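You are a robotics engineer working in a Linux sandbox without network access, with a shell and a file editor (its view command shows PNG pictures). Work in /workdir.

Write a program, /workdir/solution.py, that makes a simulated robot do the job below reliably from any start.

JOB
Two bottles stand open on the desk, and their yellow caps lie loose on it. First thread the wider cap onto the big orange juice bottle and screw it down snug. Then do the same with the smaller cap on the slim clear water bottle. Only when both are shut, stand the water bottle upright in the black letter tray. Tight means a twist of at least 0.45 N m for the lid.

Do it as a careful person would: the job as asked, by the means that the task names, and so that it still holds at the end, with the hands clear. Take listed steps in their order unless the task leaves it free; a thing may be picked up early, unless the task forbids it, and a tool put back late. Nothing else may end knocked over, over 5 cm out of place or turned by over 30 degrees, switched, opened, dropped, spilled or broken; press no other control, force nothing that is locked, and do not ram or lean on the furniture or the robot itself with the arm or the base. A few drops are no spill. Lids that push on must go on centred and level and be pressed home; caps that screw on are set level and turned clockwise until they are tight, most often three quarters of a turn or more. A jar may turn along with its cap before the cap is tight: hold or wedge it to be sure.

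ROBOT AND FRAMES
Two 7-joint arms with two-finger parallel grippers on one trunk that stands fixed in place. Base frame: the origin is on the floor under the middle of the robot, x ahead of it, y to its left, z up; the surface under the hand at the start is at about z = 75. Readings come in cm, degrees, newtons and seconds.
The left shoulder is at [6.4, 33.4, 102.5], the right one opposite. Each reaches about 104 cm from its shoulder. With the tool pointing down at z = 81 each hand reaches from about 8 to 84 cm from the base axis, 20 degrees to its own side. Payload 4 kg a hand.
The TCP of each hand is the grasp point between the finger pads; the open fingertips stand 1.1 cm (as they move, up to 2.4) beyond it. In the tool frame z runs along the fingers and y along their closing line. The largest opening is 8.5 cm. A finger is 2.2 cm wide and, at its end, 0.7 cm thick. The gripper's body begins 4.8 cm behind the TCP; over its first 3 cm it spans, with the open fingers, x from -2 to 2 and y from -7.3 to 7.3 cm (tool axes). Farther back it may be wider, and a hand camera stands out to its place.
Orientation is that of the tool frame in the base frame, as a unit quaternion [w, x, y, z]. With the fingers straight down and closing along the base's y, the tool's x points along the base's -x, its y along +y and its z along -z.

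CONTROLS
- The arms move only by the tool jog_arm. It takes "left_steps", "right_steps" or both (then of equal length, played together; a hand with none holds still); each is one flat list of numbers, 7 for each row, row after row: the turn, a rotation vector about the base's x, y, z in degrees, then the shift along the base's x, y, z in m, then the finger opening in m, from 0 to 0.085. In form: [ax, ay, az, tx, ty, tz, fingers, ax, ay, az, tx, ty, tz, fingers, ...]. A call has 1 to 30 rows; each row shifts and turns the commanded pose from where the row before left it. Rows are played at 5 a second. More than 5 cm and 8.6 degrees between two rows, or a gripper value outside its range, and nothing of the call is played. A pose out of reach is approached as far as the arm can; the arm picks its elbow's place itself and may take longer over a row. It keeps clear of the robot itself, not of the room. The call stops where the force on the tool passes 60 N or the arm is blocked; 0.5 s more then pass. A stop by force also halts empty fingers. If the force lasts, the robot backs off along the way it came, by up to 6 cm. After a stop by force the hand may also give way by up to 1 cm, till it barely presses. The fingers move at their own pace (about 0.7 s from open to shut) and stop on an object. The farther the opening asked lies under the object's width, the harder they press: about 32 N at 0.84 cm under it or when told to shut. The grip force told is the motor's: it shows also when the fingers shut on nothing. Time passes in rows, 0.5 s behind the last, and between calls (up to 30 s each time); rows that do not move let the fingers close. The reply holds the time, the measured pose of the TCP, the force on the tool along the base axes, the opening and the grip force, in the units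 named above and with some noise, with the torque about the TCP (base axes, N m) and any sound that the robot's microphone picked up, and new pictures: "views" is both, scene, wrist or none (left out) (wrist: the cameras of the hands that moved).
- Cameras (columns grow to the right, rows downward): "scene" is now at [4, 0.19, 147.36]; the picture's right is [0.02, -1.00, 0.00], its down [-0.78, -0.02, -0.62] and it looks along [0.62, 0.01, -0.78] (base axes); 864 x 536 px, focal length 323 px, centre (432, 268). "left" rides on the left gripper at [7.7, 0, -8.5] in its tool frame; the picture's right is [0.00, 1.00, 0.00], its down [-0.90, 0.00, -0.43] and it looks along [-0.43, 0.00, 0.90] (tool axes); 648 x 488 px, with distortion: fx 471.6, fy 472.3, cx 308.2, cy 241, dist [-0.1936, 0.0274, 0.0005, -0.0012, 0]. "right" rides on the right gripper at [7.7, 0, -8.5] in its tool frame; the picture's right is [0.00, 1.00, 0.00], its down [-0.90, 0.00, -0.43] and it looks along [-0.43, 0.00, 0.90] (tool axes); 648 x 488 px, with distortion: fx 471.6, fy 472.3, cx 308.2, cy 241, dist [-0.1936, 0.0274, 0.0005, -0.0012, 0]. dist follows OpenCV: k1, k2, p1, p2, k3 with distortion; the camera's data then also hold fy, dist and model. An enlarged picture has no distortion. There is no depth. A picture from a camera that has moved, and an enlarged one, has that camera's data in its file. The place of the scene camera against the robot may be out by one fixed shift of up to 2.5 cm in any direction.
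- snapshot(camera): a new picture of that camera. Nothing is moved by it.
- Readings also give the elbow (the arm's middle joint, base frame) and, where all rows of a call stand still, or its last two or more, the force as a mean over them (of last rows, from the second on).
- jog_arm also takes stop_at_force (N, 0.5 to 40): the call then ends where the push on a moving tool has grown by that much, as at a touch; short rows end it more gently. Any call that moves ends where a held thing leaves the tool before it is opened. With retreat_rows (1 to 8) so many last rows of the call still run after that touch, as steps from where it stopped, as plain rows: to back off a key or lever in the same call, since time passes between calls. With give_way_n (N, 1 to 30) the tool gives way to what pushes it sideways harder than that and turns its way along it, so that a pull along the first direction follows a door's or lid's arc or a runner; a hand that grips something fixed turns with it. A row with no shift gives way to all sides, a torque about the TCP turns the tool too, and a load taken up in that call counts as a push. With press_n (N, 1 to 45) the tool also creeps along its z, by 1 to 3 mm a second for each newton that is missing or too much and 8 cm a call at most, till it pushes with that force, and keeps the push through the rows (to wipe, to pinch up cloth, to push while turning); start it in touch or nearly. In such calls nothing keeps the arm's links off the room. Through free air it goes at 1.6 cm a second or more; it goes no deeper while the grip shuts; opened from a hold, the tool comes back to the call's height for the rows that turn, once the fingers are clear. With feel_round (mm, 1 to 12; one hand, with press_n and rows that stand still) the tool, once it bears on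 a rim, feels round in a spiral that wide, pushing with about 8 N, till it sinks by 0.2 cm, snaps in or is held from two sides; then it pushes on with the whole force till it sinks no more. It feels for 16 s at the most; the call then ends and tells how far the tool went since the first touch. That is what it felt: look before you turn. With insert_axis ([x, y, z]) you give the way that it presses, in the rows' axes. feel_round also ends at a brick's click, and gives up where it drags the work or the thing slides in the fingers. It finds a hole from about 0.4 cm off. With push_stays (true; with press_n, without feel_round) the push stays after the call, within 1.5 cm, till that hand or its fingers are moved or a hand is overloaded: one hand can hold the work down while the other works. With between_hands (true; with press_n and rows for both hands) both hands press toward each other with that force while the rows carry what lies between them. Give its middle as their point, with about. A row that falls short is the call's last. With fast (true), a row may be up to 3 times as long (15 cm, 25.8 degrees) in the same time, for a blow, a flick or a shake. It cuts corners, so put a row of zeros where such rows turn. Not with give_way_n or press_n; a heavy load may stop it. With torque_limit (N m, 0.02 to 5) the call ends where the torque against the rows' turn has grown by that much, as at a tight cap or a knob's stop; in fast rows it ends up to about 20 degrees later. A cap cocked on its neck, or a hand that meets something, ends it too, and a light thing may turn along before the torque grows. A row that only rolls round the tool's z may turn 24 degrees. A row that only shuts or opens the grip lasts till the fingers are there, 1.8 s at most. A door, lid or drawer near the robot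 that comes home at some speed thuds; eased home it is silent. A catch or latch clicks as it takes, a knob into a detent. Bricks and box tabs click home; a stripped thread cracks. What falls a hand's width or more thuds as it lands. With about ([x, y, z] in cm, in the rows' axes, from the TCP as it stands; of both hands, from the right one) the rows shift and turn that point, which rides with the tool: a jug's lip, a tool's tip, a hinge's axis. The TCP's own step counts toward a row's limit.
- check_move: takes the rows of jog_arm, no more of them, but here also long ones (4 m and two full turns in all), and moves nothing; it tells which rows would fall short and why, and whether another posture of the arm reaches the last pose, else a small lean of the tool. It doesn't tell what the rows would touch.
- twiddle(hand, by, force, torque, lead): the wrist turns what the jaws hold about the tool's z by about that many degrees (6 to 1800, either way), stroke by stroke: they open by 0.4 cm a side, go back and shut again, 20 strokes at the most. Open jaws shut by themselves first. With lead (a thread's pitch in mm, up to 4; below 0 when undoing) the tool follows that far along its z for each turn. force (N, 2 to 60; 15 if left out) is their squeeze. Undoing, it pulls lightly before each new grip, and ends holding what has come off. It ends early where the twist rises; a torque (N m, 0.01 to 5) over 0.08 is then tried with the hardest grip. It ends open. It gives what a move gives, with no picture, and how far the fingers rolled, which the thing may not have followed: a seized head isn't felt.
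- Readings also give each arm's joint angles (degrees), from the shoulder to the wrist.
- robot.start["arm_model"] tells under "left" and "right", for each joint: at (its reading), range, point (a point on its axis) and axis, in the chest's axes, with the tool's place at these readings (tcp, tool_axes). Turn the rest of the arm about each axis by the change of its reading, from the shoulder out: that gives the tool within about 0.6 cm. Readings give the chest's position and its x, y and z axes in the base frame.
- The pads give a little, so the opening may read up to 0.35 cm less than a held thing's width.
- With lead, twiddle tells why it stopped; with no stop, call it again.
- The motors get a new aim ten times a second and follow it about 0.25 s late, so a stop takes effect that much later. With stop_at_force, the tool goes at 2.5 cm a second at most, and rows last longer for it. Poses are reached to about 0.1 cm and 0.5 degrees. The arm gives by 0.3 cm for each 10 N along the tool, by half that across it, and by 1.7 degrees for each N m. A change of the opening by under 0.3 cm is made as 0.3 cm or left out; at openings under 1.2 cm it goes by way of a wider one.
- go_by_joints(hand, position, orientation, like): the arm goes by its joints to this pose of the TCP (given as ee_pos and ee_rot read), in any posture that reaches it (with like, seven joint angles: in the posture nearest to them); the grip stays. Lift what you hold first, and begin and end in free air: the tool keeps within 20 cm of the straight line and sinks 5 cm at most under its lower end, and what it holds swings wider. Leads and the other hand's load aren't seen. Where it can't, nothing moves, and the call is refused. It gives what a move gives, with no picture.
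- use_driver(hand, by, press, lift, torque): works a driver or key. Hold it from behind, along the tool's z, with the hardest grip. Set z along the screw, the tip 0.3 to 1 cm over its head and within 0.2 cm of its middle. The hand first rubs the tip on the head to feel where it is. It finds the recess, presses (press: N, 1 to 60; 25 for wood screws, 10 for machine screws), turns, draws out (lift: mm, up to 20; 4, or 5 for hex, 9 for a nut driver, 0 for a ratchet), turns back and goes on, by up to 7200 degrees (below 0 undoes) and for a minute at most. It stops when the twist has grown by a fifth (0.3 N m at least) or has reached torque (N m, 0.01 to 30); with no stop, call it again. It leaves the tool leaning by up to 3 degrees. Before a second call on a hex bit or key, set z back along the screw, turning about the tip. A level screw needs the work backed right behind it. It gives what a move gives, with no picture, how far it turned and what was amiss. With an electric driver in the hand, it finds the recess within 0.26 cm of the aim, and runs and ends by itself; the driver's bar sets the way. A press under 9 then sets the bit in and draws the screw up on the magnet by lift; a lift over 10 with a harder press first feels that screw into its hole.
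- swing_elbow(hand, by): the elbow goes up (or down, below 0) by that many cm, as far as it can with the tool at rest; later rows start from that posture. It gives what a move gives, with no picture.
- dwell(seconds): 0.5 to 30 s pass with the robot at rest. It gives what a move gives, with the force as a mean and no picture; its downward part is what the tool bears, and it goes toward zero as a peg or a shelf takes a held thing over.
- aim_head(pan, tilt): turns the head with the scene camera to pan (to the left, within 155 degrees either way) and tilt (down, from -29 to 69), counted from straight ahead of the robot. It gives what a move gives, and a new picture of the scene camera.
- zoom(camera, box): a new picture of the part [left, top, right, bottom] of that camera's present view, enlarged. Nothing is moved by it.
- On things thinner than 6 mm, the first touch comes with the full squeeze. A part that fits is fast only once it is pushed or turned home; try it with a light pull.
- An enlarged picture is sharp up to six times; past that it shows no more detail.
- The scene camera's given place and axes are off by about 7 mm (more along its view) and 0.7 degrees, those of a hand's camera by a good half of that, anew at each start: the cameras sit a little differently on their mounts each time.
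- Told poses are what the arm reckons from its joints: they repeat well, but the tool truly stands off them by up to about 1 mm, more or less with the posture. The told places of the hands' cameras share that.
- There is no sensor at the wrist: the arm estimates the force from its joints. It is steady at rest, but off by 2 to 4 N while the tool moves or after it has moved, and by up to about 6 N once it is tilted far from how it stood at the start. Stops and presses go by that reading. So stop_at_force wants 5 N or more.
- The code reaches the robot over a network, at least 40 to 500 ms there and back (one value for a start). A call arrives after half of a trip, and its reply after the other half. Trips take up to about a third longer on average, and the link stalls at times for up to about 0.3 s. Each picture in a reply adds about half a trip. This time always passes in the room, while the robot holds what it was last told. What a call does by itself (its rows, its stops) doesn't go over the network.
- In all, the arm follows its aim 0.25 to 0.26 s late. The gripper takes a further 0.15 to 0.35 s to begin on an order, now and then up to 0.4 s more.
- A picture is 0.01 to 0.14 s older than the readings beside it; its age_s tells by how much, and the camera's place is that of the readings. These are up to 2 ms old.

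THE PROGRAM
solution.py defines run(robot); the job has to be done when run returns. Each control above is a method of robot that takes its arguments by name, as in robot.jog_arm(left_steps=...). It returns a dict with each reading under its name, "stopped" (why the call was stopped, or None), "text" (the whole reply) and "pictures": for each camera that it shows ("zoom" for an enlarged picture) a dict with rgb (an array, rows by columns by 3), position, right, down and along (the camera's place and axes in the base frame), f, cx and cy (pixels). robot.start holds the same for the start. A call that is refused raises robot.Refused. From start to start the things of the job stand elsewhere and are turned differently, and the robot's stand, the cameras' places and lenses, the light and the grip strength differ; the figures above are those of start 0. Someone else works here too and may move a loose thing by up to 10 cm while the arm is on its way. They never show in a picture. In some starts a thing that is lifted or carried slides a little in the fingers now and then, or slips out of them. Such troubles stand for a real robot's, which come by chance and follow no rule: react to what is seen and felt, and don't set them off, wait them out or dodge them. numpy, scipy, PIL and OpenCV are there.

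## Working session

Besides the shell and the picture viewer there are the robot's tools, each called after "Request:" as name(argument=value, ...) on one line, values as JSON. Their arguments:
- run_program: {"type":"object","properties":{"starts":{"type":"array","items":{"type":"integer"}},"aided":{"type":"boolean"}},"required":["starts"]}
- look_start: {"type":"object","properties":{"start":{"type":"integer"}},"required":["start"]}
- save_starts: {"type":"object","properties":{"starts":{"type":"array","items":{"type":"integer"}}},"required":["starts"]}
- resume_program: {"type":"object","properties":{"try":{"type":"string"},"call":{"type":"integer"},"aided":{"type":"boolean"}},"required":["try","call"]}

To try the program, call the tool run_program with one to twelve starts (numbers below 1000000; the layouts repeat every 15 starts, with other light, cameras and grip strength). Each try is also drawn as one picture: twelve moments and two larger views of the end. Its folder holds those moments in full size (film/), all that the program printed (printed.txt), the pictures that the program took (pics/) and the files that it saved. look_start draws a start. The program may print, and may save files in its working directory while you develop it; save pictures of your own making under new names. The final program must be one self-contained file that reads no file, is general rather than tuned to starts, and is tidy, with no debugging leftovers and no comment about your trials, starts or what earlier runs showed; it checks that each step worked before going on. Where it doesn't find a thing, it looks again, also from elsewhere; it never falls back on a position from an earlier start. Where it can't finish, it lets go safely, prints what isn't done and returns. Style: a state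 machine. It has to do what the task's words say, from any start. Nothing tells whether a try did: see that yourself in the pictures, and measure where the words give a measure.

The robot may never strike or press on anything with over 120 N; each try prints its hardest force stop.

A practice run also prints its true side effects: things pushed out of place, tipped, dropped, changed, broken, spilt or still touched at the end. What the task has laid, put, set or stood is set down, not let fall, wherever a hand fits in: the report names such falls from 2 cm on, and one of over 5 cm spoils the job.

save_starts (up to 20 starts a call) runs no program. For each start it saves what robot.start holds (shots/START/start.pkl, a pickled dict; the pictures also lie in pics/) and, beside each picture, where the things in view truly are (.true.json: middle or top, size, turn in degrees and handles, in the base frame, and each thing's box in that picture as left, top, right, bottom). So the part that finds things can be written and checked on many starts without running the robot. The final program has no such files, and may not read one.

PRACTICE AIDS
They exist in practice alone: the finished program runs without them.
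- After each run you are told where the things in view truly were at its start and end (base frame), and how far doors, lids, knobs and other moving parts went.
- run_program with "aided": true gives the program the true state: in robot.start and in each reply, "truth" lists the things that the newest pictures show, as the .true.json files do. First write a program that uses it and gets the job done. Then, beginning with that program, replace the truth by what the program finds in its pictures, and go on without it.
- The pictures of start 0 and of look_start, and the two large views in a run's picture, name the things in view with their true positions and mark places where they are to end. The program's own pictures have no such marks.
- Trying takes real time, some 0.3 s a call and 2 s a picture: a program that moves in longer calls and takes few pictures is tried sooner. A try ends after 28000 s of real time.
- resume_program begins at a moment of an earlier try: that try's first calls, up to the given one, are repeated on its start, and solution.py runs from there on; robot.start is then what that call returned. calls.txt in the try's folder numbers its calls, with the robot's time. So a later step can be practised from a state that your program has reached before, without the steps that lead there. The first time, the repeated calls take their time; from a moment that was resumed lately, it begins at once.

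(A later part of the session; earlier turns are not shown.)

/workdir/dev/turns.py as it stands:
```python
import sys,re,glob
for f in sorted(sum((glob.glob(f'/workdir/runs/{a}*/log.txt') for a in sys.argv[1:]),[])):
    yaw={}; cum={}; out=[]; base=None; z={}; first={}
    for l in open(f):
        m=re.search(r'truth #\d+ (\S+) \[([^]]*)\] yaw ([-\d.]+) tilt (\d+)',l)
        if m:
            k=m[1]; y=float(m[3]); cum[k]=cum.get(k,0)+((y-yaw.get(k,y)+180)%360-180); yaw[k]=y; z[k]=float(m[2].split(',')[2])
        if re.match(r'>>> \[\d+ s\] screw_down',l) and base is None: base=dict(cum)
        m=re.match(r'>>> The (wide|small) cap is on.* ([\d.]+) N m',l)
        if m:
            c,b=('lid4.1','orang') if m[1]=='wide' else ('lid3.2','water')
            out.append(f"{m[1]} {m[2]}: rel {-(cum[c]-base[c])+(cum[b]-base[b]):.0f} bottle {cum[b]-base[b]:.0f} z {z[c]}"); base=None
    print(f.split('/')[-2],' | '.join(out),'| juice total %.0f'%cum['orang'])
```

```bash
cd /workdir && python3 dev/turns.py 032; grep -n -B5 -A1 "the hand missed" runs/032_start47/log.txt | grep -v snapshot | cut -c1-300 | head -32; echo; for f in runs/028_*/log.txt runs/032_*/log.txt; do echo -n "${f:5:12} "; grep -A2 "left n=3 .* g=4\.[34]" $f | grep -v truth | grep "left n" | sed -E 's/.*p=\[([^]]*)\] g=([^ ]*) .*/\1 \2;/' | tr '\n' ' ' | cut -c1-150; echo; done
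```

```text
032_start46 wide 0.67: rel 259 bottle -1 z 95.4 | small 0.73: rel 269 bottle -9 z 96.0 | juice total 0
032_start47 wide 0.80: rel 267 bottle 0 z 95.4 | juice total -2
032_start48 wide 0.74: rel 268 bottle 0 z 95.4 | small 0.69: rel 270 bottle -10 z 96.0 | juice total 1
032_start49 wide 0.63: rel 262 bottle 0 z 95.4 | small 0.65: rel 271 bottle 0 z 96.0 | juice total -1
032_start50 wide 0.51: rel 270 bottle -5 z 95.4 | small 0.74: rel 270 bottle -5 z 96.0 | juice total -7
032_start51 wide 0.76: rel 264 bottle 0 z 95.4 | small 0.73: rel 269 bottle -28 z 96.0 | juice total 1
032_start55 wide 0.73: rel 264 bottle 0 z 95.4 | small 0.69: rel 269 bottle -19 z 96.0 | juice total 0
032_start56 wide 0.78: rel 269 bottle 0 z 95.4 | small 0.78: rel 273 bottle -13 z 96.0 | juice total -4
032_start57 wide 0.73: rel 268 bottle 0 z 95.4 | small 0.65: rel 273 bottle -23 z 96.0 | juice total 0
032_start63 wide 0.75: rel 272 bottle 0 z 95.4 | small 0.87: rel 271 bottle -5 z 96.0 | juice total 1
032_start64 wide 0.78: rel 272 bottle 0 z 95.4 | small 0.79: rel 273 bottle 0 z 96.0 | juice total -2
032_start70 wide 0.78: rel 263 bottle -1 z 95.4 | small 0.69: rel 271 bottle -11 z 96.0 | juice total -1
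150-#115 jog_arm {} t=248.9 left n=4 p=[57.2, -3.1, 92.99] g=8.47/0.1 F=[1.7, -0.3, 1.8] Tz=-0.13 q=[2, 54, -8, 98, -93, 68, -28] (r [57.63, -2.74, 103.52] 5.39 Fz=-1.0 Tz=0.01)
152-#117 jog_arm {} t=250.9 left n=3 p=[57.21, -3.1, 93.01] g=4.4/0.0 F=[1.8, -0.6, 2.0] Tz=-0.23 q=[2, 54, -8, 99, -93, 68, -27] (r [57.63, -2.74, 103.52] 5.39 Fz=-1.0 Tz=0.01)
153-#118 jog_arm {} t=253.2 left n=3 p=[57.23, -3.05, 93.05] g=3.17/20.2 F=[2.0, -0.1, 4.1] Tz=-0.14 q=[2, 54, -8, 99, -93, 68, -27] (r [57.62, -2.74, 103.52] 5.39 Fz=-1.1 Tz=0.0) || heard: crack
154:>>> steady: the hand missed the water bottle
155->>> [253 s] recover
--
190-#150 jog_arm {} t=323.7 left n=4 p=[57.14, -3.08, 92.96] g=8.51/0.1 F=[2.2, -1.9, 1.0] Tz=-0.27 q=[2, 54, -8, 99, -93, 69, -27] (r [57.66, -2.71, 103.49] 5.39 Fz=-0.7 Tz=0.05)
191-#151 jog_arm {} t=324.9 left n=3 p=[57.26, -3.07, 93.01] g=8.51/0.1 F=[1.5, -1.5, 0.7] Tz=-0.08 q=[2, 54, -7, 99, -93, 68, -27] (r [57.66, -2.71, 103.49] 5.39 Fz=-0.6 Tz=0.06)
193-#153 jog_arm {} t=326.8 left n=3 p=[57.25, -3.07, 93.0] g=4.4/0.1 F=[1.5, -1.3, 0.7] Tz=-0.1 q=[2, 54, -7, 99, -93, 68, -27] (r [57.66, -2.71, 103.49] 5.39 Fz=-0.6 Tz=0.05)
194-#154 jog_arm {} t=329.0 left n=3 p=[57.28, -3.04, 93.02] g=3.17/22.1 F=[1.8, -0.4, 3.3] Tz=-0.07 q=[2, 54, -7, 99, -93, 68, -27] (r [57.66, -2.71, 103.49] 5.39 Fz=-0.7 Tz=0.06)
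195:>>> steady: the hand missed the water bottle
196->>> [329 s] recover
--
231-#186 jog_arm {} t=399.2 left n=4 p=[57.15, -3.1, 92.91] g=8.51/0.1 F=[3.5, -1.3, 0.5] Tz=-0.32 q=[2, 54, -8, 99, -93, 68, -27] (r [57.61, -2.68, 103.53] 5.39 Fz=-0.8 Tz=0.11)
233-#188 jog_arm {} t=401.1 left n=3 p=[57.15, -3.1, 92.93] g=4.4/0.1 F=[3.5, -1.1, 0.4] Tz=-0.31 q=[2, 54, -8, 99, -93, 68, -27] (r [57.6, -2.68, 103.52] 5.39 Fz=-0.9 Tz=0.1)
234-#189 jog_arm {} t=403.4 left n=3 p=[57.17, -3.08, 92.95] g=3.19/23.2 F=[3.7, -1.0, 0.6] Tz=-0.35 q=[2, 54, -8, 99, -93, 68, -27] (r [57.6, -2.68, 103.52] 5.39 Fz=-0.9 Tz=0.11)
235:>>> steady: the hand missed the water bottle
236->>> [403 s] recover
--
271-#221 jog_arm {} t=473.5 left n=4 p=[57.16, -3.03, 92.95] g=8.51/0.0 F=[2.8, -1.9, 0.2] Tz=-0.23 q=[2, 54, -7, 99, -94, 68, -27] (r [57.55, -2.68, 103.52] 5.39 Fz=-0.9 Tz=0.12)
273-#223 jog_arm {} t=475.5 left n=3 p=[57.16, -3.03, 92.97] g=4.4/0.1 F=[2.9, -1.8, 0.1] Tz=-0.24 q=[2, 54, -7, 99, -94, 68, -27] (r [57.55, -2.68, 103.51] 5.39 Fz=-1.0 Tz=0.13)
274-#224 jog_arm {} t=477.8 left n=3 p=[57.18, -3.0, 92.98] g=3.19/22.4 F=[2.8, -2.0, 0.7] Tz=-0.3 q=[2, 54, -7, 99, -94, 68, -27] (r [57.55, -2.68, 103.51] 5.39 Fz=-0.9 Tz=0.11)
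275:>>> steady: the hand missed the water bottle
276->>> [478 s] recover
--
311-#256 jog_arm {} t=547.6 left n=4 p=[57.12, -3.08, 92.96] g=8.51/0.1 F=[2.1, -1.1, 0.0] Tz=-0.22 q=[2, 54, -7, 99, -93, 68, -27] (r [57.55, -2.72, 103.52] 5.39 Fz=-2.6 Tz=-0.03)
313-#258 jog_arm {} t=549.6 left n=3 p=[57.13, -3.08, 92.96] g=4.4/0.1 F=[2.6, -0.2, 0.3] Tz=-0.37 q=[2, 54, -7, 99, -93, 68, -28] (r [57.55, -2.72, 103.52] 5.39 Fz=-2.6 Tz=-0.02)
314-#259 jog_arm {} t=551.9 left n=3 p=[57.15, -3.05, 92.94] g=3.19/23.2 F=[3.2, 0.0, -0.5] Tz=-0.43 q=[2, 54, -7, 99, -93, 69, -28] (r [57.55, -2.72, 103.52] 5.39 Fz=-2.7 Tz=-0.03)
315:>>> steady: the hand missed the water bottle
316->>> [552 s] give_up

028_start21/ 54.27, 2.45, 93.05 4.49/0.1; 54.29, 2.46, 93.09 3.8/39.6; 54.34, 2.46, 93.07 3.8/39.2; 

028_start23/ 45.76, 6.31, 92.95 4.37/0.1; 45.77, 6.32, 92.99 3.84/27.8; 45.81, 6.26, 92.95 3.81/27.5; 

028_start26/ 47.55, -2.62, 92.98 4.48/0.0; 47.57, -2.62, 93.0 3.84/42.8; 47.6, -2.6, 93.0 3.84/42.8; 

028_start29/ 53.72, 2.78, 93.0 4.39/0.0; 53.71, 2.78, 93.01 3.84/26.8; 53.69, 2.73, 93.01 3.84/26.6; 

028_start30/ 48.08, 10.49, 92.97 4.41/0.0; 48.09, 10.49, 93.0 3.81/24.1; 48.15, 10.46, 93.01 3.81/24.2; 

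028_start31/ 48.99, 6.02, 92.98 4.44/0.1; 48.98, 6.02, 93.0 3.79/35.6; 48.93, 5.97, 93.0 3.79/34.8; 

028_start33/ 57.09, -3.01, 92.94 4.41/0.0; 57.07, -3.02, 92.95 3.88/34.4; 57.04, -3.16, 92.97 3.88/34.8; 57.17, -3.08, 92.97 4.45/0.0; 57.14, -3.07, 92.98 3.51/25.

028_start34/ 35.39, 3.28, 92.95 4.44/0.1; 35.4, 3.28, 92.97 3.83/29.3; 35.39, 3.24, 92.96 3.83/28.7; 

028_start37/ 59.68, -12.31, 92.91 4.44/0.0; 59.68, -12.3, 92.93 3.88/32.9; 59.69, -12.34, 92.93 3.88/33.1; 

028_start39/ 
028_start40/ 
028_start43/ 53.91, -3.29, 92.96 4.39/0.1; 53.92, -3.29, 92.99 3.77/29.7; 53.97, -3.36, 92.99 3.77/29.8; 

032_start46/ 48.94, 6.07, 92.93 4.47/0.0; 48.93, 6.07, 92.94 3.89/38.3; 48.89, 6.09, 92.94 3.83/38.8; 

032_start47/ 57.21, -3.1, 93.01 4.4/0.0; 57.23, -3.05, 93.05 3.17/20.2; 57.25, -3.07, 93.0 4.4/0.1; 57.28, -3.04, 93.02 3.17/22.1; 57.15, -3.1, 92.93 4.4/0.1; 57.1

032_start48/ 56.97, -2.83, 93.01 4.4/0.1; 56.96, -2.83, 93.01 3.79/25.7; 56.98, -2.94, 93.0 3.79/25.9; 

032_start49/ 35.61, 3.09, 93.0 4.4/0.0; 35.6, 3.09, 93.03 3.8/28.0; 35.46, 3.08, 92.99 3.8/27.4; 

032_start50/ 54.26, 3.26, 92.96 4.45/0.0; 54.27, 3.27, 92.97 3.83/26.9; 54.3, 3.22, 92.96 3.83/25.9; 

032_start51/ 53.82, 2.81, 93.04 4.45/0.0; 53.81, 2.82, 93.04 3.71/28.8; 53.81, 2.8, 93.04 3.71/28.3; 

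032_start55/ 30.45, 7.51, 92.97 4.41/0.1; 30.44, 7.51, 93.0 3.78/31.3; 30.36, 7.57, 92.97 3.78/31.5; 

032_start56/ 47.51, -2.76, 92.95 4.44/0.1; 47.52, -2.76, 92.97 3.8/30.4; 47.55, -2.76, 92.96 3.8/30.2; 

032_start57/ 60.37, -5.45, 92.87 4.4/0.1; 60.38, -5.45, 92.91 3.91/30.4; 60.43, -5.5, 92.93 3.91/31.0; 

032_start63/ 56.79, -2.88, 92.94 4.46/0.1; 56.78, -2.88, 92.95 3.83/38.0; 56.81, -3.04, 92.96 3.83/37.9; 

032_start64/ 35.73, 2.96, 92.87 4.44/0.0; 35.68, 3.02, 92.94 3.83/38.7; 35.53, 2.95, 92.93 3.83/38.2; 

032_start70/ 30.41, 7.62, 92.99 4.4/0.1; 30.33, 7.59, 93.1 3.67/32.4; 30.33, 7.59, 93.1 3.67/32.5; 
```

```bash
cd /workdir && ls && wc -l src/*.py && cat src/a_head.py
```

```text
dev
pics
runs
shots
solution.py
src
src_v1
start0
  145 src/a_head.py
  196 src/b_vision.py
  331 src/c_geometry.py
  147 src/d_motion.py
  516 src/e_job.py
 1335 total
"""Cap the juice bottle, cap the water bottle, then stand the water bottle in the letter tray.

The left hand steadies a bottle by its stiff shoulder while the right hand screws the cap on.
Lengths are in cm, angles in degrees, forces in N and torques in N m, all in the base frame.
"""
import itertools
import math
from collections import Counter
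from dataclasses import dataclass, replace
from enum import Enum, auto
from functools import partial

import cv2
import numpy as np
from scipy.spatial.transform import Rotation

DESK = 75.0
DESK_FRONT = 17.0
UP = np.array([0.0, 0.0, 1.0])
SEARCH_AREA = (14.0, 90.0, -66.0, 62.0)
TRAY_HALF = np.array([12.75, 17.25])
TRAY_FLOOR = DESK + 0.4
TRAY_RIM = DESK + 6.5
PARTITION_TOP = DESK + 22.0


@dataclass(frozen=True)
class Mark:
    """The yellow upright cylinder by which a thing is found: a cap, or the ring under a bottle's thread."""
    radius: float
    low: float
    high: float
    hollow: bool = False

    def standing_on(self, height):
        return replace(self, low=height, high=height + self.high - self.low)


class Lie(Enum):
    UPRIGHT = auto()
    UPTURNED = auto()
    ON_EDGE = auto()


@dataclass(eq=False)
class Thing:
    name: str
    mark: Mark
    outline: tuple       # (heights, radii) of a solid that holds the thing at any turn
    grip_height: float   # where the fingertips take it from above
    width: float         # the opening that they read there
    xy: np.ndarray = None
    lie: Lie = Lie.UPRIGHT

    @property
    def radius(self):
        return self.outline[1][0]


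@dataclass(eq=False)
class Cap(Thing):
    axis: float = 0.0          # its bearing while the cap stands on its edge
    open_side: float = None    # the bearing towards which it was last tipped onto its edge

    def open_ends(self):
        """The bearings towards which the cap may be open while it stands on its edge."""
        return [end for end in (self.axis, self.axis + 180.0)
                if self.open_side is None or heading(end) @ heading(self.open_side) >= 0.0]


@dataclass(eq=False)
class Bottle(Thing):
    cap: Cap = None
    hold_height: float = 0.0   # height of the steadying hand
    hold_gap: tuple = ()       # openings at which that hand is on the stiff part of the shoulder
    hold_opening: float = 0.0  # the opening that it asks for, which limits how far a thin wall can be pressed in
    seat: float = 0.0          # height of the cap's lower edge when it rests on the thread
    firm_steps: int = 0        # how many steps a tight cap is turned on at most; the bottle may slip round in them
    capped: bool = False
    tight: bool = False

    @property
    def capped_mark(self):
        """The cap and the ring under it, as one."""
        cap = self.cap.mark.standing_on(self.seat - 0.28)
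        return Mark(cap.radius + 0.05, self.seat - 0.8, cap.high)

    def wear_cap(self):
        self.mark, self.width, self.cap.xy, self.capped = self.capped_mark, self.cap.width, None, True


def make_bottles():
    wide = Cap("wide cap", Mark(1.93, DESK, DESK + 1.45), ((DESK + 1.5,), (2.1,)), DESK + 0.25, 4.05)
    small = Cap("small cap", Mark(1.49, DESK, DESK + 1.3), ((DESK + 1.3,), (1.7,)), DESK + 0.25, 3.15)
    juice = Bottle("juice bottle", Mark(2.02, DESK + 19.1, DESK + 19.55, hollow=True),
                   ((DESK + 12.5, DESK + 18.3, DESK + 21.3), (4.9, 2.2, 2.2)), DESK + 18.8, 3.6,
                   cap=wide, hold_height=DESK + 16.0, hold_gap=(5.0, 7.8), seat=DESK + 19.97, firm_steps=4)
    water = Bottle("water bottle", Mark(1.57, DESK + 19.7, DESK + 20.15, hollow=True),
                   ((DESK + 13.5, DESK + 18.7, DESK + 21.7), (3.3, 1.7, 1.7)), DESK + 19.5, 2.64,
                   cap=small, hold_height=DESK + 17.95, hold_gap=(3.2, 4.4), hold_opening=2.8, seat=DESK + 20.65,
                   firm_steps=7)
    return juice, water


class Trouble(Exception):
    """A step did not work out; the state machine lets go and takes stock again."""


class Cramped(Trouble):
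    """An arm lacked room or reach; it would lack them again while the things stand as they do."""


def at_height(xy, z):
    return np.array([xy[0], xy[1], z], float)


def heading(angle):
    return np.array([math.cos(math.radians(angle)), math.sin(math.radians(angle))])


def bearing(vector):
    return math.degrees(math.atan2(vector[1], vector[0]))


def distance(a, b):
    return float(np.linalg.norm(np.asarray(a)[:2] - np.asarray(b)[:2]))


def turned(axis, angle):
    """Rotation matrices about a base axis, for one angle or an array of them."""
    angle = np.radians(angle)
    i, j = {"x": (1, 2), "y": (2, 0), "z": (0, 1)}[axis]
    out = np.zeros(np.shape(angle) + (3, 3))
    out[..., i, i] = out[..., j, j] = np.cos(angle)
    out[..., j, i] = np.sin(angle)
    out[..., i, j] = -np.sin(angle)
    out[..., 3 - i - j, 3 - i - j] = 1.0
    return out


def attitude(yaw, pitch=90.0, roll=0.0):
    """Tool axes for fingers that point towards yaw and pitch down; at roll 0 the camera hangs below."""
    return turned("z", yaw) @ turned("y", pitch - 90.0) @ np.diag([-1.0, 1.0, -1.0]) @ turned("z", roll)
```

```bash
cd /workdir && cat src/e_job.py
```

```text
# ---------------------------------------------------------------- the job

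CAP_GRIP = 2.47     # height of the TCP over the lower edge of a cap that it holds
TIGHT = 0.5         # the twist asked for, with a margin for the reading
SNUG = 0.7          # the twist at which there is no need to go on
WARY = 15.0         # the push at which a hand stops that comes down between things
LOW_LIFT = 2.7      # more than a thing can slide in the fingers, so that it never drags
MOST_SETBACKS = 5   # for each state
MOST_STATES = 150
SWEEP = ((40.0, -30.0), (68.0, -30.0), (68.0, 0.0), (40.0, 0.0),
         (40.0, 30.0), (68.0, 30.0), (40.0, -52.0), (68.0, -52.0))


class Job:
    """The state machine: each state is a method that returns the next one, or None at the end."""

    def __init__(self, robot):
        self.rig = Rig(robot)
        self.arms = {side: Arm(self.rig, side) for side in SHOULDER}
        self.left, self.right = self.arms["left"], self.arms["right"]
        self.juice, self.water = make_bottles()
        self.desk = Desk([self.juice, self.water, self.juice.cap, self.water.cap])
        self.bottle = self.juice      # the one in work
        self.stance = []              # ways for the left hand to steady it
        self.juice_home = None        # where the juice belongs while it stands elsewhere
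        self.unloaded_force = None    # what the left hand read before it bore down
        self.cap_as_taken = None      # how the cap lay in the fingers when they shut on it
        self.cramped = False          # whether the last setback was for want of room

    def run(self):
        state, setbacks = self.survey, Counter()
        for count in itertools.count():
            if state is None:
                return
            try:
                state = state() if count < MOST_STATES else self.give_up()
            except (Trouble, self.rig.robot.Refused) as trouble:
                print(f"{state.__name__}: {trouble}")
                setbacks[state.__name__] += 1
                self.cramped = isinstance(trouble, Cramped)
                state = self.recover if max(setbacks.values()) < MOST_SETBACKS else self.give_up

    # -- getting about

    def launch(self, plans):
        """Takes an arm to the start of the best of plans that it has a clear swing to."""
        for last_try in (False, True):
            for plan in sorted(plans[:40], key=self.effort):
                arm = self.arms[plan.side]
                other = self.right if arm is self.left else self.left
                swing = body(arm.side, np.linspace(arm.joints, plan.joints[0], 16)[1:], OPEN)
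                room = self.desk.clearance(*swing)
                if (room.min() > min(2.5, room[-1] - 0.1)
                        and room_between(swing, body(other.side, other.joints, OPEN)).min() > 0.0):
                    try:
                        arm.travel(plan)
                    except self.rig.robot.Refused:
                        continue
                    return arm, plan
            if plans and not last_try:
                arm = self.arms[plans[0].side]
                arm.move(hover(arm.side, arm.position, arm.rotation, TRAVEL_HEIGHT + 10.0), slack=10.0)
        raise Cramped("no clear way for the arm")

    def effort(self, plan):
        return 0.04 * np.abs(plan.joints[0] - self.arms[plan.side].joints).sum() - plan.merit

    def park(self, *arms):
        for arm in arms:
            if not arm.parked:
                self.launch(park_plans(self.desk, arm.side))
                arm.parked = True

    def start(self, plans):
        """Clears the other arm away, then launches one of plans."""
        if not plans:
            raise Cramped("out of reach")
        side = plans[0].side
        self.park(*[arm for arm in self.arms.values() if arm.side != side])
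        return self.launch([plan for plan in plans if plan.side == side])

    # -- looking

    def sought(self):
        return [self.juice, self.water] + [bottle.cap for bottle in (self.juice, self.water) if not bottle.capped]

    def locate_tray(self):
        """Finds the tray with the head's camera, turning the head if it has to; returns the last view."""
        for pan in (None, 25.0, -25.0, 0.0):
            if pan is not None:
                self.rig.call("aim_head", pan=pan, tilt=52.0)
            view = self.rig.view("scene")
            tray = view.find_tray()
            if tray:
                self.desk.tray_xy, self.desk.tray_yaw = tray
                break
        return view

    def scan(self):
        """Rough places of the tray and of all things, from the head's camera."""
        whole = self.locate_tray()
        tiles = []
        for x, y in itertools.product((36.0, 66.0), (-35.0, -3.0, 29.0)):
            column, row = whole.project(np.array([[x, y, DESK + 10.0]]))[0]
            half = np.array([1.0, 0.62]) * (150.0 if x < 50.0 else 115.0)
            middle = np.clip([column, row], half, np.array([whole.width, whole.height]) - half)
            tiles.append(self.rig.view("scene", np.concatenate([middle - half, middle + half])))
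        for thing in self.sought():
            sightings = [sighting for sighting in (tile.find(thing.mark) for tile in tiles)
                         if sighting and sighting.xy[0] > DESK_FRONT + thing.radius]
            if sightings:
                thing.xy = max(sightings, key=lambda sighting: sighting.support).xy

    def look_at(self, xy, unsure, height=TRAVEL_HEIGHT):
        """Looks down at xy with a hand's camera and strikes what it shows well off the list unsure."""
        sides = ("right", "left") if xy[1] < 18.0 else ("left", "right")
        arm, _ = self.start(look_plans(self.desk, sides[0], xy, height) or look_plans(self.desk, sides[1], xy, height))
        view = arm.view()
        bottle = self.bottle
        if (not bottle.capped and bottle.xy is xy and not view.find(bottle.mark, near=xy)
                and view.find(bottle.capped_mark, near=xy, within=4.0)):
            bottle.wear_cap()
            unsure[:] = [thing for thing in unsure if thing is not bottle.cap]
        for thing in list(unsure):
            sighting = view.find(thing.mark) or isinstance(thing, Cap) and view.find_on_edge(thing.mark)
            if sighting:
                thing.xy = sighting.xy
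                if distance(view.origin, thing.xy) < 20.0 or distance(xy, thing.xy) < 4.0:
                    unsure.remove(thing)
                    if isinstance(thing, Cap):
                        thing.lie, thing.axis = view.lie(thing.mark, sighting), sighting.axis

    def sight(self, view, thing, tolerance):
        """Where view shows thing, which has to be about where it was."""
        sighting = (view.find_on_edge if thing.lie is Lie.ON_EDGE else view.find)(thing.mark, near=thing.xy)
        if sighting is None:
            raise Trouble(f"the {thing.name} isn't to be seen")
        if distance(sighting.xy, thing.xy) > tolerance:
            thing.xy = sighting.xy
            raise Trouble(f"the {thing.name} has moved")
        return sighting.xy

    def pinpoint(self, thing, tolerance):
        """Measures thing from over it, from two opposite sides, so that the camera's own errors cancel."""
        hand = self.right
        for _ in range(2):
            if np.linalg.norm(hand.position - at_height(thing.xy, PASSING_HEIGHT)) > 1.0:
                hand.move(at_height(thing.xy, PASSING_HEIGHT), attitude(hand.yaw))
            if abs(hand.joints[6]) < 30.0:
                hand.wind_to(math.copysign(70.0, hand.joints[6]))
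            first = self.sight(hand.view(), thing, tolerance)
            hand.roll(math.copysign(180.0, -hand.joints[6]))
            second = self.sight(hand.view(), thing, tolerance)
            if distance(first, second) > 2.5:
                raise Trouble(f"the {thing.name} has moved")
            thing.xy = (first + second) / 2.0
            if distance(thing.xy, hand.position) < 1.5:
                return

    def cap_in_hand(self):
        """The level distance and the height of the held cap from the camera, as they seem."""
        hand, cap = self.right, self.bottle.cap
        view, mark = hand.view(), cap.mark.standing_on(hand.position[2] - CAP_GRIP)
        sighting = view.measure(mark, hand.position[:2])
        if not hand.holds(cap) or sighting.support < 0.4:
            raise Trouble(f"the {cap.name} doesn't sit well in the fingers")
        line = (at_height(sighting.xy, (mark.low + mark.high) / 2.0) - view.origin) @ hand.rotation
        return np.hypot(*line[:2]), line[2]

    def slide_of_cap(self):
        """How far the cap has slid up between the fingers since they took it."""
        (aside_then, depth_then), (aside, depth) = self.cap_as_taken, self.cap_in_hand()
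        slide = depth_then - depth * aside_then / aside
        if abs(slide) > 0.8:
            raise Trouble(f"the {self.bottle.cap.name} has slid too far in the fingers")
        return slide

    # -- handling

    def grasp(self, arm, thing, point):
        """Comes down on thing from a little over point and shuts the fingers."""
        arm.move(at_height(point, arm.position[2]), exact=True)
        if arm.lower(point[2], force=9.0) and arm.position[2] > point[2] + 0.3:
            raise Trouble(f"the fingers met something over the {thing.name}")
        arm.set_opening(0.0)
        if not arm.holds(thing):
            raise Trouble(f"the fingers missed the {thing.name}")

    def take(self, arm, thing, point):
        self.grasp(arm, thing, point)
        arm.load, arm.way_out = thing, [partial(self.set_down, arm, thing, point[2], leeway=math.inf)]

    def set_down(self, arm, thing, height, leeway=2.0):
        """Lowers thing till it stands, which it should do with the TCP at about height, and lets go of it."""
        if arm.position[2] > height + 4.5:
            arm.move(at_height(arm.position, height + 3.0), pace=2.0)
        arm.lower(height - 1.0)
        if arm.position[2] > height + 0.4:
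            arm.lower(height - 1.0)
        if arm.position[2] > height + leeway:
            raise Trouble(f"something is under the {thing.name}")
        arm.way_out = []
        arm.set_opening(opening_for(thing))

    def pick_up(self, arm, thing, rotation):
        """Comes down on thing, looking again on the way, and lifts it a little; returns where the TCP took it."""
        arm.set_opening(opening_for(thing))
        arm.move(at_height(grip_point(thing, thing.xy, rotation), PASSING_HEIGHT))
        for height, tolerance in ((7.0, 2.0), (3.5, 1.0)):
            arm.move(grip_point(thing, thing.xy, rotation) + height * UP, stop_at_force=WARY)
            thing.xy = self.sight(arm.view(), thing, tolerance)
        point = grip_point(thing, thing.xy, rotation)
        self.take(arm, thing, point)
        arm.move(point + LOW_LIFT * UP, pace=1.0)
        return point

    def carry(self, thing, goal, lift, floor=DESK):
        """Takes thing from above and sets it down at goal."""
        way = self.desk.route(thing, goal, tray=floor == DESK)
        arm, plan = self.start(carry_plans(self.desk, thing, way, lift) if way else [])
        rotation = plan.pose[1]
        point = self.pick_up(arm, thing, rotation)
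        for corner in [thing.xy] + way[1:]:
            arm.go_in(grip_point(thing, corner, rotation) + lift * UP, pace=1.8)
        arm.way_out.append(partial(arm.move, arm.position, pace=1.0))
        self.set_down(arm, thing, point[2] + floor - DESK)
        thing.xy = goal
        self.free_hands()

    def move_aside(self, bottle, away_from, by):
        """Stands bottle at a free place where both hands can work on it, at least so far away from a place."""
        for spot in free_spots(self.desk, bottle, 7.0):
            if (distance(spot, away_from) < by or distance(spot, SHOULDER["right"]) > 60.0
                    or not (bottle.tight or stances(self.desk, bottle, spot))):
                continue
            way = self.desk.route(bottle, spot)
            if way and carry_plans(self.desk, bottle, way, LOW_LIFT):
                if bottle is self.juice and self.juice_home is None:
                    self.juice_home = bottle.xy
                self.carry(bottle, spot, LOW_LIFT)
                return
        raise Trouble(f"no place to work on the {bottle.name}")

    def bear_down(self, force):
        """The steadying hand presses its bottle onto the desk, which then helps to stop it from turning."""
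        self.unloaded_force = self.left.reading("wrist_force")[2]
        self.left.rest(12, press_n=float(self.unloaded_force + force), insert_axis=[0, 0, -1], push_stays=True)

    def take_new_grip(self):
        """Opens round the cap on the neck, winds the wrist back and takes the cap again.

        Returns the twist that the hand read while it turned on nothing: that bias changes with the posture.
        """
        bottle, hand = self.bottle, self.right
        hand.set_opening(bottle.cap.width + 1.2)
        hand.wind_to(130.0)
        hand.move(at_height(bottle.xy, bottle.seat + CAP_GRIP - 0.1), attitude(hand.yaw), exact=True)
        idle = np.mean([hand.nudge() for _ in range(3)])
        hand.set_opening(0.0)
        if not hand.holds(bottle.cap):
            raise Trouble(f"the fingers missed the {bottle.cap.name}")
        return idle

    def free_hands(self):
        """Puts back what the hands carry, lets go of what they hold and takes them up into free air."""
        for arm in (self.right, self.left):
            if arm.load is not None and arm.gap < arm.load.width - 1.0:
                arm.load, arm.way_out = None, []
            if arm is self.left and self.unloaded_force is not None:
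                force, self.unloaded_force = max(self.unloaded_force, 1.0), None
                arm.rest(12, press_n=float(force), insert_axis=[0, 0, -1])
            if arm.load is None and (arm.way_out or arm.opening == 0.0):
                arm.set_opening(OPEN if arm.way_out else min(arm.gap + 2.2, OPEN))
            arm.back_out()
            if arm.opening < OPEN:
                arm.set_opening(OPEN)

    def ways_to_cap(self, cap_xy, holder_joints):
        holder = body("left", holder_joints, self.bottle.hold_gap[1])
        return pick_yaws(self.desk, self.bottle.cap, cap_xy, self.bottle.xy, holder)

    def stances_for_cap(self, cap_xy, least):
        """Those of the best stances that leave the right hand at least so many ways to a cap at cap_xy."""
        return (plan for plan in self.stance[:5] if len(self.ways_to_cap(cap_xy, plan.joints[-1])) >= least)

    def done_with(self, bottle, twist):
        print(f"The {bottle.cap.name} is on the {bottle.name}, tightened with {twist:.2f} N m.")
        bottle.tight = True
        return self.let_go

    def in_tray(self):
        return self.water.xy is not None and self.desk.outside_tray(self.water.xy) < -self.water.radius

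    # -- states

    def survey(self):
        """Finds all things: roughly from the head, then each from close by."""
        self.park(self.left, self.right)
        self.scan()
        unsure, sweep = self.sought(), list(SWEEP)
        while unsure:
            placed = [thing for thing in unsure if thing.xy is not None]
            if placed:
                thing = min(placed, key=lambda other: other.xy[1])
                expected = thing.xy
                self.look_at(expected, unsure)
                if thing in unsure and thing.xy is expected:
                    thing.xy = None
            elif sweep:
                self.look_at(np.array(sweep.pop(0)), unsure, TRAVEL_HEIGHT + 10.0)
            else:
                raise Trouble(f"the {unsure[0].name} isn't to be found")
        return self.choose

    def choose(self):
        """Picks the next piece of work."""
        if self.water.tight:
            if self.juice_home is not None and self.desk.floor_room(self.juice_home, self.juice) > 0.0:
                return self.put_back
            return self.finish if self.in_tray() else self.stow
        self.bottle = bottle = self.water if self.juice.tight else self.juice
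        self.stance = stances(self.desk, bottle, bottle.xy)
        if self.cramped or not self.stance:
            return self.bring_near
        if bottle.capped:
            return self.steady
        if bottle.cap.lie is not Lie.UPRIGHT:
            return self.turn_cap_over if tumble_plans(self.desk, bottle.cap, bottle.cap.xy) else self.lay_out_cap
        with_cap = list(self.stances_for_cap(bottle.cap.xy, 4))
        if not with_cap:
            return self.lay_out_cap
        self.stance = with_cap
        return self.steady

    def bring_near(self):
        self.move_aside(self.bottle, self.bottle.xy, 10.0 if self.cramped else 4.0)
        self.cramped = False
        return self.choose

    def lay_out_cap(self):
        """Lays the cap where it can be worked with, or else clears the nearest bottle away from it."""
        cap = self.bottle.cap
        spots = (spot for spot in free_spots(self.desk, cap, 9.0)[:100] if distance(spot, cap.xy) > 3.0
                 and any(self.stances_for_cap(spot, 12) if cap.lie is Lie.UPRIGHT else tumble_plans(self.desk, cap, spot)))
        for spot in itertools.islice(spots, 4):
            way = self.desk.route(cap, spot)
            for lift in (LOW_LIFT, PASSING_HEIGHT - DESK - CAP_GRIP) if way else ():
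                if carry_plans(self.desk, cap, way, lift):
                    self.carry(cap, spot, lift)
                    return self.choose
        nearest = min(self.juice, self.water, key=lambda bottle: distance(bottle.xy, cap.xy))
        if distance(nearest.xy, cap.xy) > 20.0:
            raise Trouble(f"the {cap.name} can't be reached")
        self.move_aside(nearest, cap.xy, 22.0)
        return self.choose

    def turn_cap_over(self):
        """Tips a cap that has fallen open side up onto its edge, and one on its edge onto the end that may be open."""
        cap = self.bottle.cap
        arm, plan = self.start(tumble_plans(self.desk, cap, cap.xy))
        self.pick_up(arm, cap, plan.pose[1])
        tipped = Rotation.from_rotvec(TUMBLE[cap.lie] * at_height(heading(plan.yaw + 90.0), 0.0), degrees=True)
        rotation = tipped.as_matrix() @ plan.pose[1]
        point = grip_point(cap, cap.xy, rotation)
        arm.move(point + LOW_LIFT * UP, rotation)
        self.set_down(arm, cap, point[2])
        cap.open_side = plan.yaw if cap.lie is Lie.UPTURNED else None
        self.free_hands()
        return self.survey

    def steady(self):
        """The left hand takes the bottle by its shoulder, guided by the right hand's camera."""
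        bottle, holder, hand = self.bottle, self.left, self.right
        self.start(capper_plans(self.desk, bottle, bottle.xy, holder_spheres(self.stance[0].joints[-1])))
        hand.set_opening(opening_for(bottle.cap))
        bottle.xy = self.sight(hand.view(), bottle, 2.5)
        self.pinpoint(bottle, 2.0)
        capper = body("right", hand.joints, hand.gap)
        _, plan = self.launch([plan for plan in self.stance
                               if room_between(holder_spheres(plan.joints[-1]), capper)[0] > 0.3])
        for point in hold_way(bottle, bottle.xy, plan.yaw)[1:]:
            holder.go_in(point, plan.pose[1], exact=point[2] == bottle.hold_height)
            self.sight(hand.view(), bottle, 1.2)
        holder.set_opening(bottle.hold_gap[1])
        if holder.gap > bottle.hold_gap[1] + 0.2:
            raise Trouble(f"the hand is too low on the {bottle.name}")
        holder.set_opening(bottle.hold_opening)
        if holder.gap < bottle.hold_gap[0]:
            raise Trouble(f"the hand missed the {bottle.name}")
        self.bear_down(14.0 if bottle is self.juice else 20.0)
        self.pinpoint(bottle, 2.0)
        return self.return_to_cap if bottle.capped else self.fetch_cap

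    def fetch_cap(self):
        cap, hand = self.bottle.cap, self.right
        self.pinpoint(cap, 14.0)
        yaws = self.ways_to_cap(cap.xy, self.left.joints)
        if not yaws:
            raise Trouble(f"the {cap.name} can't be reached")
        rotation = attitude(yaws[0])
        point = grip_point(cap, cap.xy, rotation)
        hand.roll_to(yaws[0])
        hand.move(at_height(point, PASSING_HEIGHT), rotation)
        hand.move(point + 6.0 * UP, rotation, stop_at_force=WARY)
        self.sight(hand.view(), cap, 1.2)
        hand.move(point + 3.0 * UP, rotation, exact=True)
        self.take(hand, cap, point)
        self.cap_as_taken = self.cap_in_hand()
        hand.move(at_height(point, PASSING_HEIGHT), pace=3.0)
        return self.seat_cap

    def seat_cap(self):
        """Sets the cap level on the neck and, if it lands on the rim, feels it into place."""
        bottle, hand = self.bottle, self.right
        hand.way_out.append(partial(hand.roll_to, hand.yaw))
        hand.wind_to(np.clip(hand.joints[6], -90.0, 90.0))
        hand.go_in(at_height(bottle.xy, PASSING_HEIGHT), pace=3.0)
        hand.wind_to(130.0)
        slide = self.slide_of_cap()
        seated = bottle.seat + CAP_GRIP - slide
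        hand.go_in(at_height(bottle.xy, seated + 2.0), attitude(hand.yaw), pace=1.5, exact=True)
        hand.lower(seated - 0.8)
        if hand.position[2] > seated - 0.7:
            hand.rest(6, press_n=8)
        landed = hand.position[2]
        if landed > seated + 0.25:
            hand.rest(10, press_n=10, feel_round=5)
        leeway = 0.8 if landed - hand.position[2] > 0.5 else 0.35
        if not (hand.holds(bottle.cap) and -0.7 < hand.position[2] - seated < leeway):
            raise Trouble(f"the {bottle.cap.name} doesn't sit on the neck")
        hand.load, hand.way_out = None, []
        bottle.wear_cap()
        if abs(slide) > 0.15:
            self.take_new_grip()
        return self.screw_down

    def return_to_cap(self):
        """Takes up a cap again that was left on its neck."""
        bottle, hand = self.bottle, self.right
        hand.wind_to(130.0)
        self.grasp(hand, bottle.cap, at_height(bottle.xy, bottle.seat + CAP_GRIP - 0.1))
        return self.screw_down

    def screw_down(self):
        """Turns the cap clockwise under a light push till it begins to bite."""
        hand = self.right
        twists = [hand.twist]
        for _ in range(12):
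            if hand.joints[6] < -105.0:
                self.take_new_grip()
            stopped = hand.play([(-8.0 * UP, STILL)] * 7, press_n=8, torque_limit=0.3)
            twists.append(hand.nudge(press_n=8) if stopped else hand.twist)
            if twists[-1] > np.median(twists[:-1]) + (0.15 if stopped else 0.35):
                return self.tighten
        raise Trouble(f"the {self.bottle.cap.name} doesn't catch the thread")

    def tighten(self):
        """Turns on by a few degrees at a time, under a push that helps the bottle to stay, till the twist is there."""
        bottle, hand = self.bottle, self.right
        firm = []
        for _ in range(4):
            idle, twists = self.take_new_grip(), []
            for _ in range(10):
                twists.append(hand.nudge(press_n=10) - idle)
                if twists[-1] >= TIGHT:
                    firm = sorted(firm + twists[-1:])
                if len(firm) >= bottle.firm_steps or len(firm) >= 2 and firm[-2] >= SNUG:
                    return self.done_with(bottle, firm[-2])
            if max(twists) < 0.2:
                return self.screw_down
        if len(firm) < 2:
            raise Trouble(f"the {bottle.cap.name} doesn't get tight")
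        return self.done_with(bottle, firm[-2])

    def let_go(self):
        self.free_hands()
        return self.choose

    def put_back(self):
        self.carry(self.juice, self.juice_home, LOW_LIFT)
        self.juice_home = None
        return self.choose

    def stow(self):
        """Stands the water bottle in the middle of the tray; the survey then shows whether it stands there."""
        self.park(self.left, self.right)
        self.locate_tray()
        if self.desk.tray_xy is None:
            raise Trouble("the tray isn't to be found")
        self.carry(self.water, self.desk.tray_xy, TRAY_RIM + LOW_LIFT - DESK, TRAY_FLOOR)
        return self.survey

    def finish(self):
        self.park(self.left, self.right)
        print("Both bottles are shut, and the water bottle stands in the tray.")

    def recover(self):
        self.free_hands()
        return self.survey

    def give_up(self):
        for step in (self.free_hands, self.free_hands, partial(self.park, self.left, self.right)):
            try:
                step()
            except (Trouble, self.rig.robot.Refused) as trouble:
                print(f"give_up: {trouble}")
        undone = [f"the {bottle.name} isn't shut tight" for bottle in (self.juice, self.water) if not bottle.tight]
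        if not self.in_tray():
            undone.append("the water bottle doesn't stand in the tray")
        if self.juice_home is not None:
            undone.append("the juice bottle isn't back in its place")
        print("Not done: " + ("; ".join(undone) or "the last check") + ".")


def run(robot):
    Job(robot).run()
```

```bash
cd /workdir && cat src/d_motion.py; cat dev/x_crush.py; cat dev/bx.sh dev/build.sh
```

```text
# ---------------------------------------------------------------- moving

STILL = np.zeros(3)
MOST_ROWS = 28


class Rig:
    """The robot with its latest readings."""

    def __init__(self, robot):
        self.robot, self.readings = robot, robot.start
        self.gains = {name: white_balance(picture["rgb"]) for name, picture in robot.start["pictures"].items()}

    def call(self, control, **arguments):
        """Runs a control and returns why it was stopped, or None."""
        self.readings = getattr(self.robot, control)(**arguments)
        return self.readings["stopped"]

    def view(self, camera, box=None):
        if box is None:
            return View(self.robot.snapshot(camera=camera)["pictures"][camera], self.gains[camera])
        return View(self.robot.zoom(camera=camera, box=[int(v) for v in box])["pictures"]["zoom"], self.gains[camera])


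class Arm:
    def __init__(self, rig, side):
        self.rig, self.side = rig, side
        self.opening = OPEN
        self.load = None       # the thing that it carries
        self.way_out = []      # steps that undo what it is in the middle of, last first
        self.parked = False

    def reading(self, name):
        return np.array(self.rig.readings[f"{self.side}_{name}"], float)

    @property
    def position(self):
        return self.reading("ee_pos")

    @property
    def rotation(self):
        return Rotation.from_quat(np.roll(self.reading("ee_rot"), -1)).as_matrix()

    @property
    def yaw(self):
        return bearing(self.rotation[:, 1]) - 90.0

    @property
    def gap(self):
        return float(self.reading("finger_gap"))

    @property
    def joints(self):
        return self.reading("joint angles")

    @property
    def twist(self):
        return self.reading("wrist_torque")[2]

    def holds(self, thing):
        return self.opening == 0.0 and abs(self.gap - thing.width) < 0.45

    def view(self):
        return self.rig.view(self.side)

    def play(self, steps, **options):
        """Jogs by rows of (turn, shift) and returns why the call was stopped, or None."""
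        rows = [[*turn, *(shift / 100.0), self.opening / 100.0] for turn, shift in steps]
        return self.rig.call("jog_arm", **{f"{self.side}_steps": np.ravel(rows).tolist()}, **options)

    def rest(self, rows, **options):
        return self.play([(STILL, STILL)] * rows, **options)

    def set_opening(self, opening):
        self.opening, self.load = opening, None
        self.rest(3)

    def move(self, position, rotation=None, pace=4.0, exact=False, slack=0.5, **options):
        """A straight move that starts and ends softly; pace is the longest step of a row."""
        for _ in range(2):
            shift = position - self.position
            turn = STILL if rotation is None else Rotation.from_matrix(rotation @ self.rotation.T).as_rotvec(degrees=True)
            if np.linalg.norm(shift) < (0.08 if exact else 0.3) and np.linalg.norm(turn) < (0.5 if exact else 1.0):
                return
            rows = 1.5 * max(np.linalg.norm(shift) / pace, np.linalg.norm(turn) / 8.0)
            legs = 1 + int(rows / MOST_ROWS)
            ramp = np.linspace(0.0, 1.0, 2 + int(rows / legs))
            shares = np.diff(ramp * ramp * (3.0 - 2.0 * ramp)) / legs
            for _ in range(legs):
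                stopped = self.play([(part * turn, part * shift) for part in shares] + [(STILL, STILL)] * 2, **options)
                if stopped:
                    raise Trouble(stopped)
        if np.linalg.norm(position - self.position) > slack:
            raise Cramped(f"the {self.side} hand falls short of {position.round(1)}")

    def go_in(self, position, rotation=None, pace=2.5, exact=False):
        """Moves on, noting the way back."""
        self.way_out.append(partial(self.move, self.position, pace=pace, slack=2.0))
        self.move(position, rotation, pace, exact)

    def back_out(self):
        """Goes back the way it came and then up into free air."""
        while self.way_out:
            self.way_out.pop()()
        if self.position[2] < PASSING_HEIGHT - 1.0:
            self.move(at_height(self.position, PASSING_HEIGHT), slack=2.0)
        if self.position[2] < TRAVEL_HEIGHT - 3.0:
            self.move(hover(self.side, self.position, self.rotation), slack=8.0)

    def lower(self, height, force=7.0):
        """Goes down slowly to height at most; True if it met something on the way."""
        depth = self.position[2] - height
        rows = min(MOST_ROWS, 1 + int(abs(depth) / 0.25))
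        return bool(self.play([(STILL, -depth / rows * UP)] * rows + [(STILL, STILL)] * 2, stop_at_force=force))

    def roll(self, angle):
        """Turns the upright hand about its own axis, anticlockwise from above."""
        rows = 1 + int(abs(angle) / 20.0)
        stopped = self.play([(-self.rotation[:, 2] * angle / rows, STILL)] * rows + [(STILL, STILL)] * 2)
        if stopped:
            raise Trouble(stopped)

    def nudge(self, **options):
        """Turns the upright hand clockwise by three degrees and returns the twist on it."""
        self.play([(-UP, STILL)] * 3 + [(STILL, STILL)] * 2, **options)
        return self.twist

    def roll_to(self, yaw):
        """Turns the upright hand to yaw, the way round that its last joint allows."""
        last = -JOINT_SENSE[self.side][6] * self.joints[6]
        self.roll((last + yaw - self.yaw + 180.0) % 360.0 - 180.0 - last)

    def wind_to(self, angle):
        """Turns the upright hand till its last joint reads about angle."""
        if abs(angle - self.joints[6]) > 15.0:
            self.roll(-JOINT_SENSE[self.side][6] * (angle - self.joints[6]))

    def travel(self, plan):
        position, rotation = plan.pose
        orientation = np.roll(Rotation.from_matrix(rotation).as_quat(), 1)
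        stopped = self.rig.call("go_by_joints", hand=self.side, position=position.tolist(),
                                orientation=orientation.tolist(), like=plan.joints[0].tolist())
        self.parked = False
        if stopped:
            raise Trouble(stopped)



def run(robot):
    job = Job(robot)
    holder = job.left
    job.right.opening = 8.5
    home, rot = holder.position, holder.rotation
    for ahead, turn in ((0, 0), (0.5, 0), (-0.5, 0), (0, 10)):
        for z in (93.2, 93.0, 92.85, 92.7, 92.55, 92.4, 92.1):
            holder.set_opening(5.6)
            r = turned('z', turn) @ rot
            holder.move(at_height(home[:2] + ahead * r[:2, 2], z), r, exact=True)
            w = 4.0 + (92.7 - z) * 0.62
            holder.set_opening(w - 0.6)
            print(ahead, turn, z, holder.position[2], 'under', round(w - holder.gap, 2), holder.reading('grasp_force'), 'crack' in job.rig.readings['text'])
        print()
#!/bin/sh
cd /workdir
cat src/a_head.py src/b_vision.py src/c_geometry.py src/d_motion.py src/e_job.py $1 dev/spy.py > solution.py
#!/bin/sh
cd /workdir
cat src/a_head.py src/b_vision.py src/c_geometry.py src/d_motion.py src/e_job.py > solution.py
[ "$1" = final ] || cat dev/spy.py >> solution.py
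python3 -c "import ast;ast.parse(open('solution.py').read())" && wc -l solution.py
```

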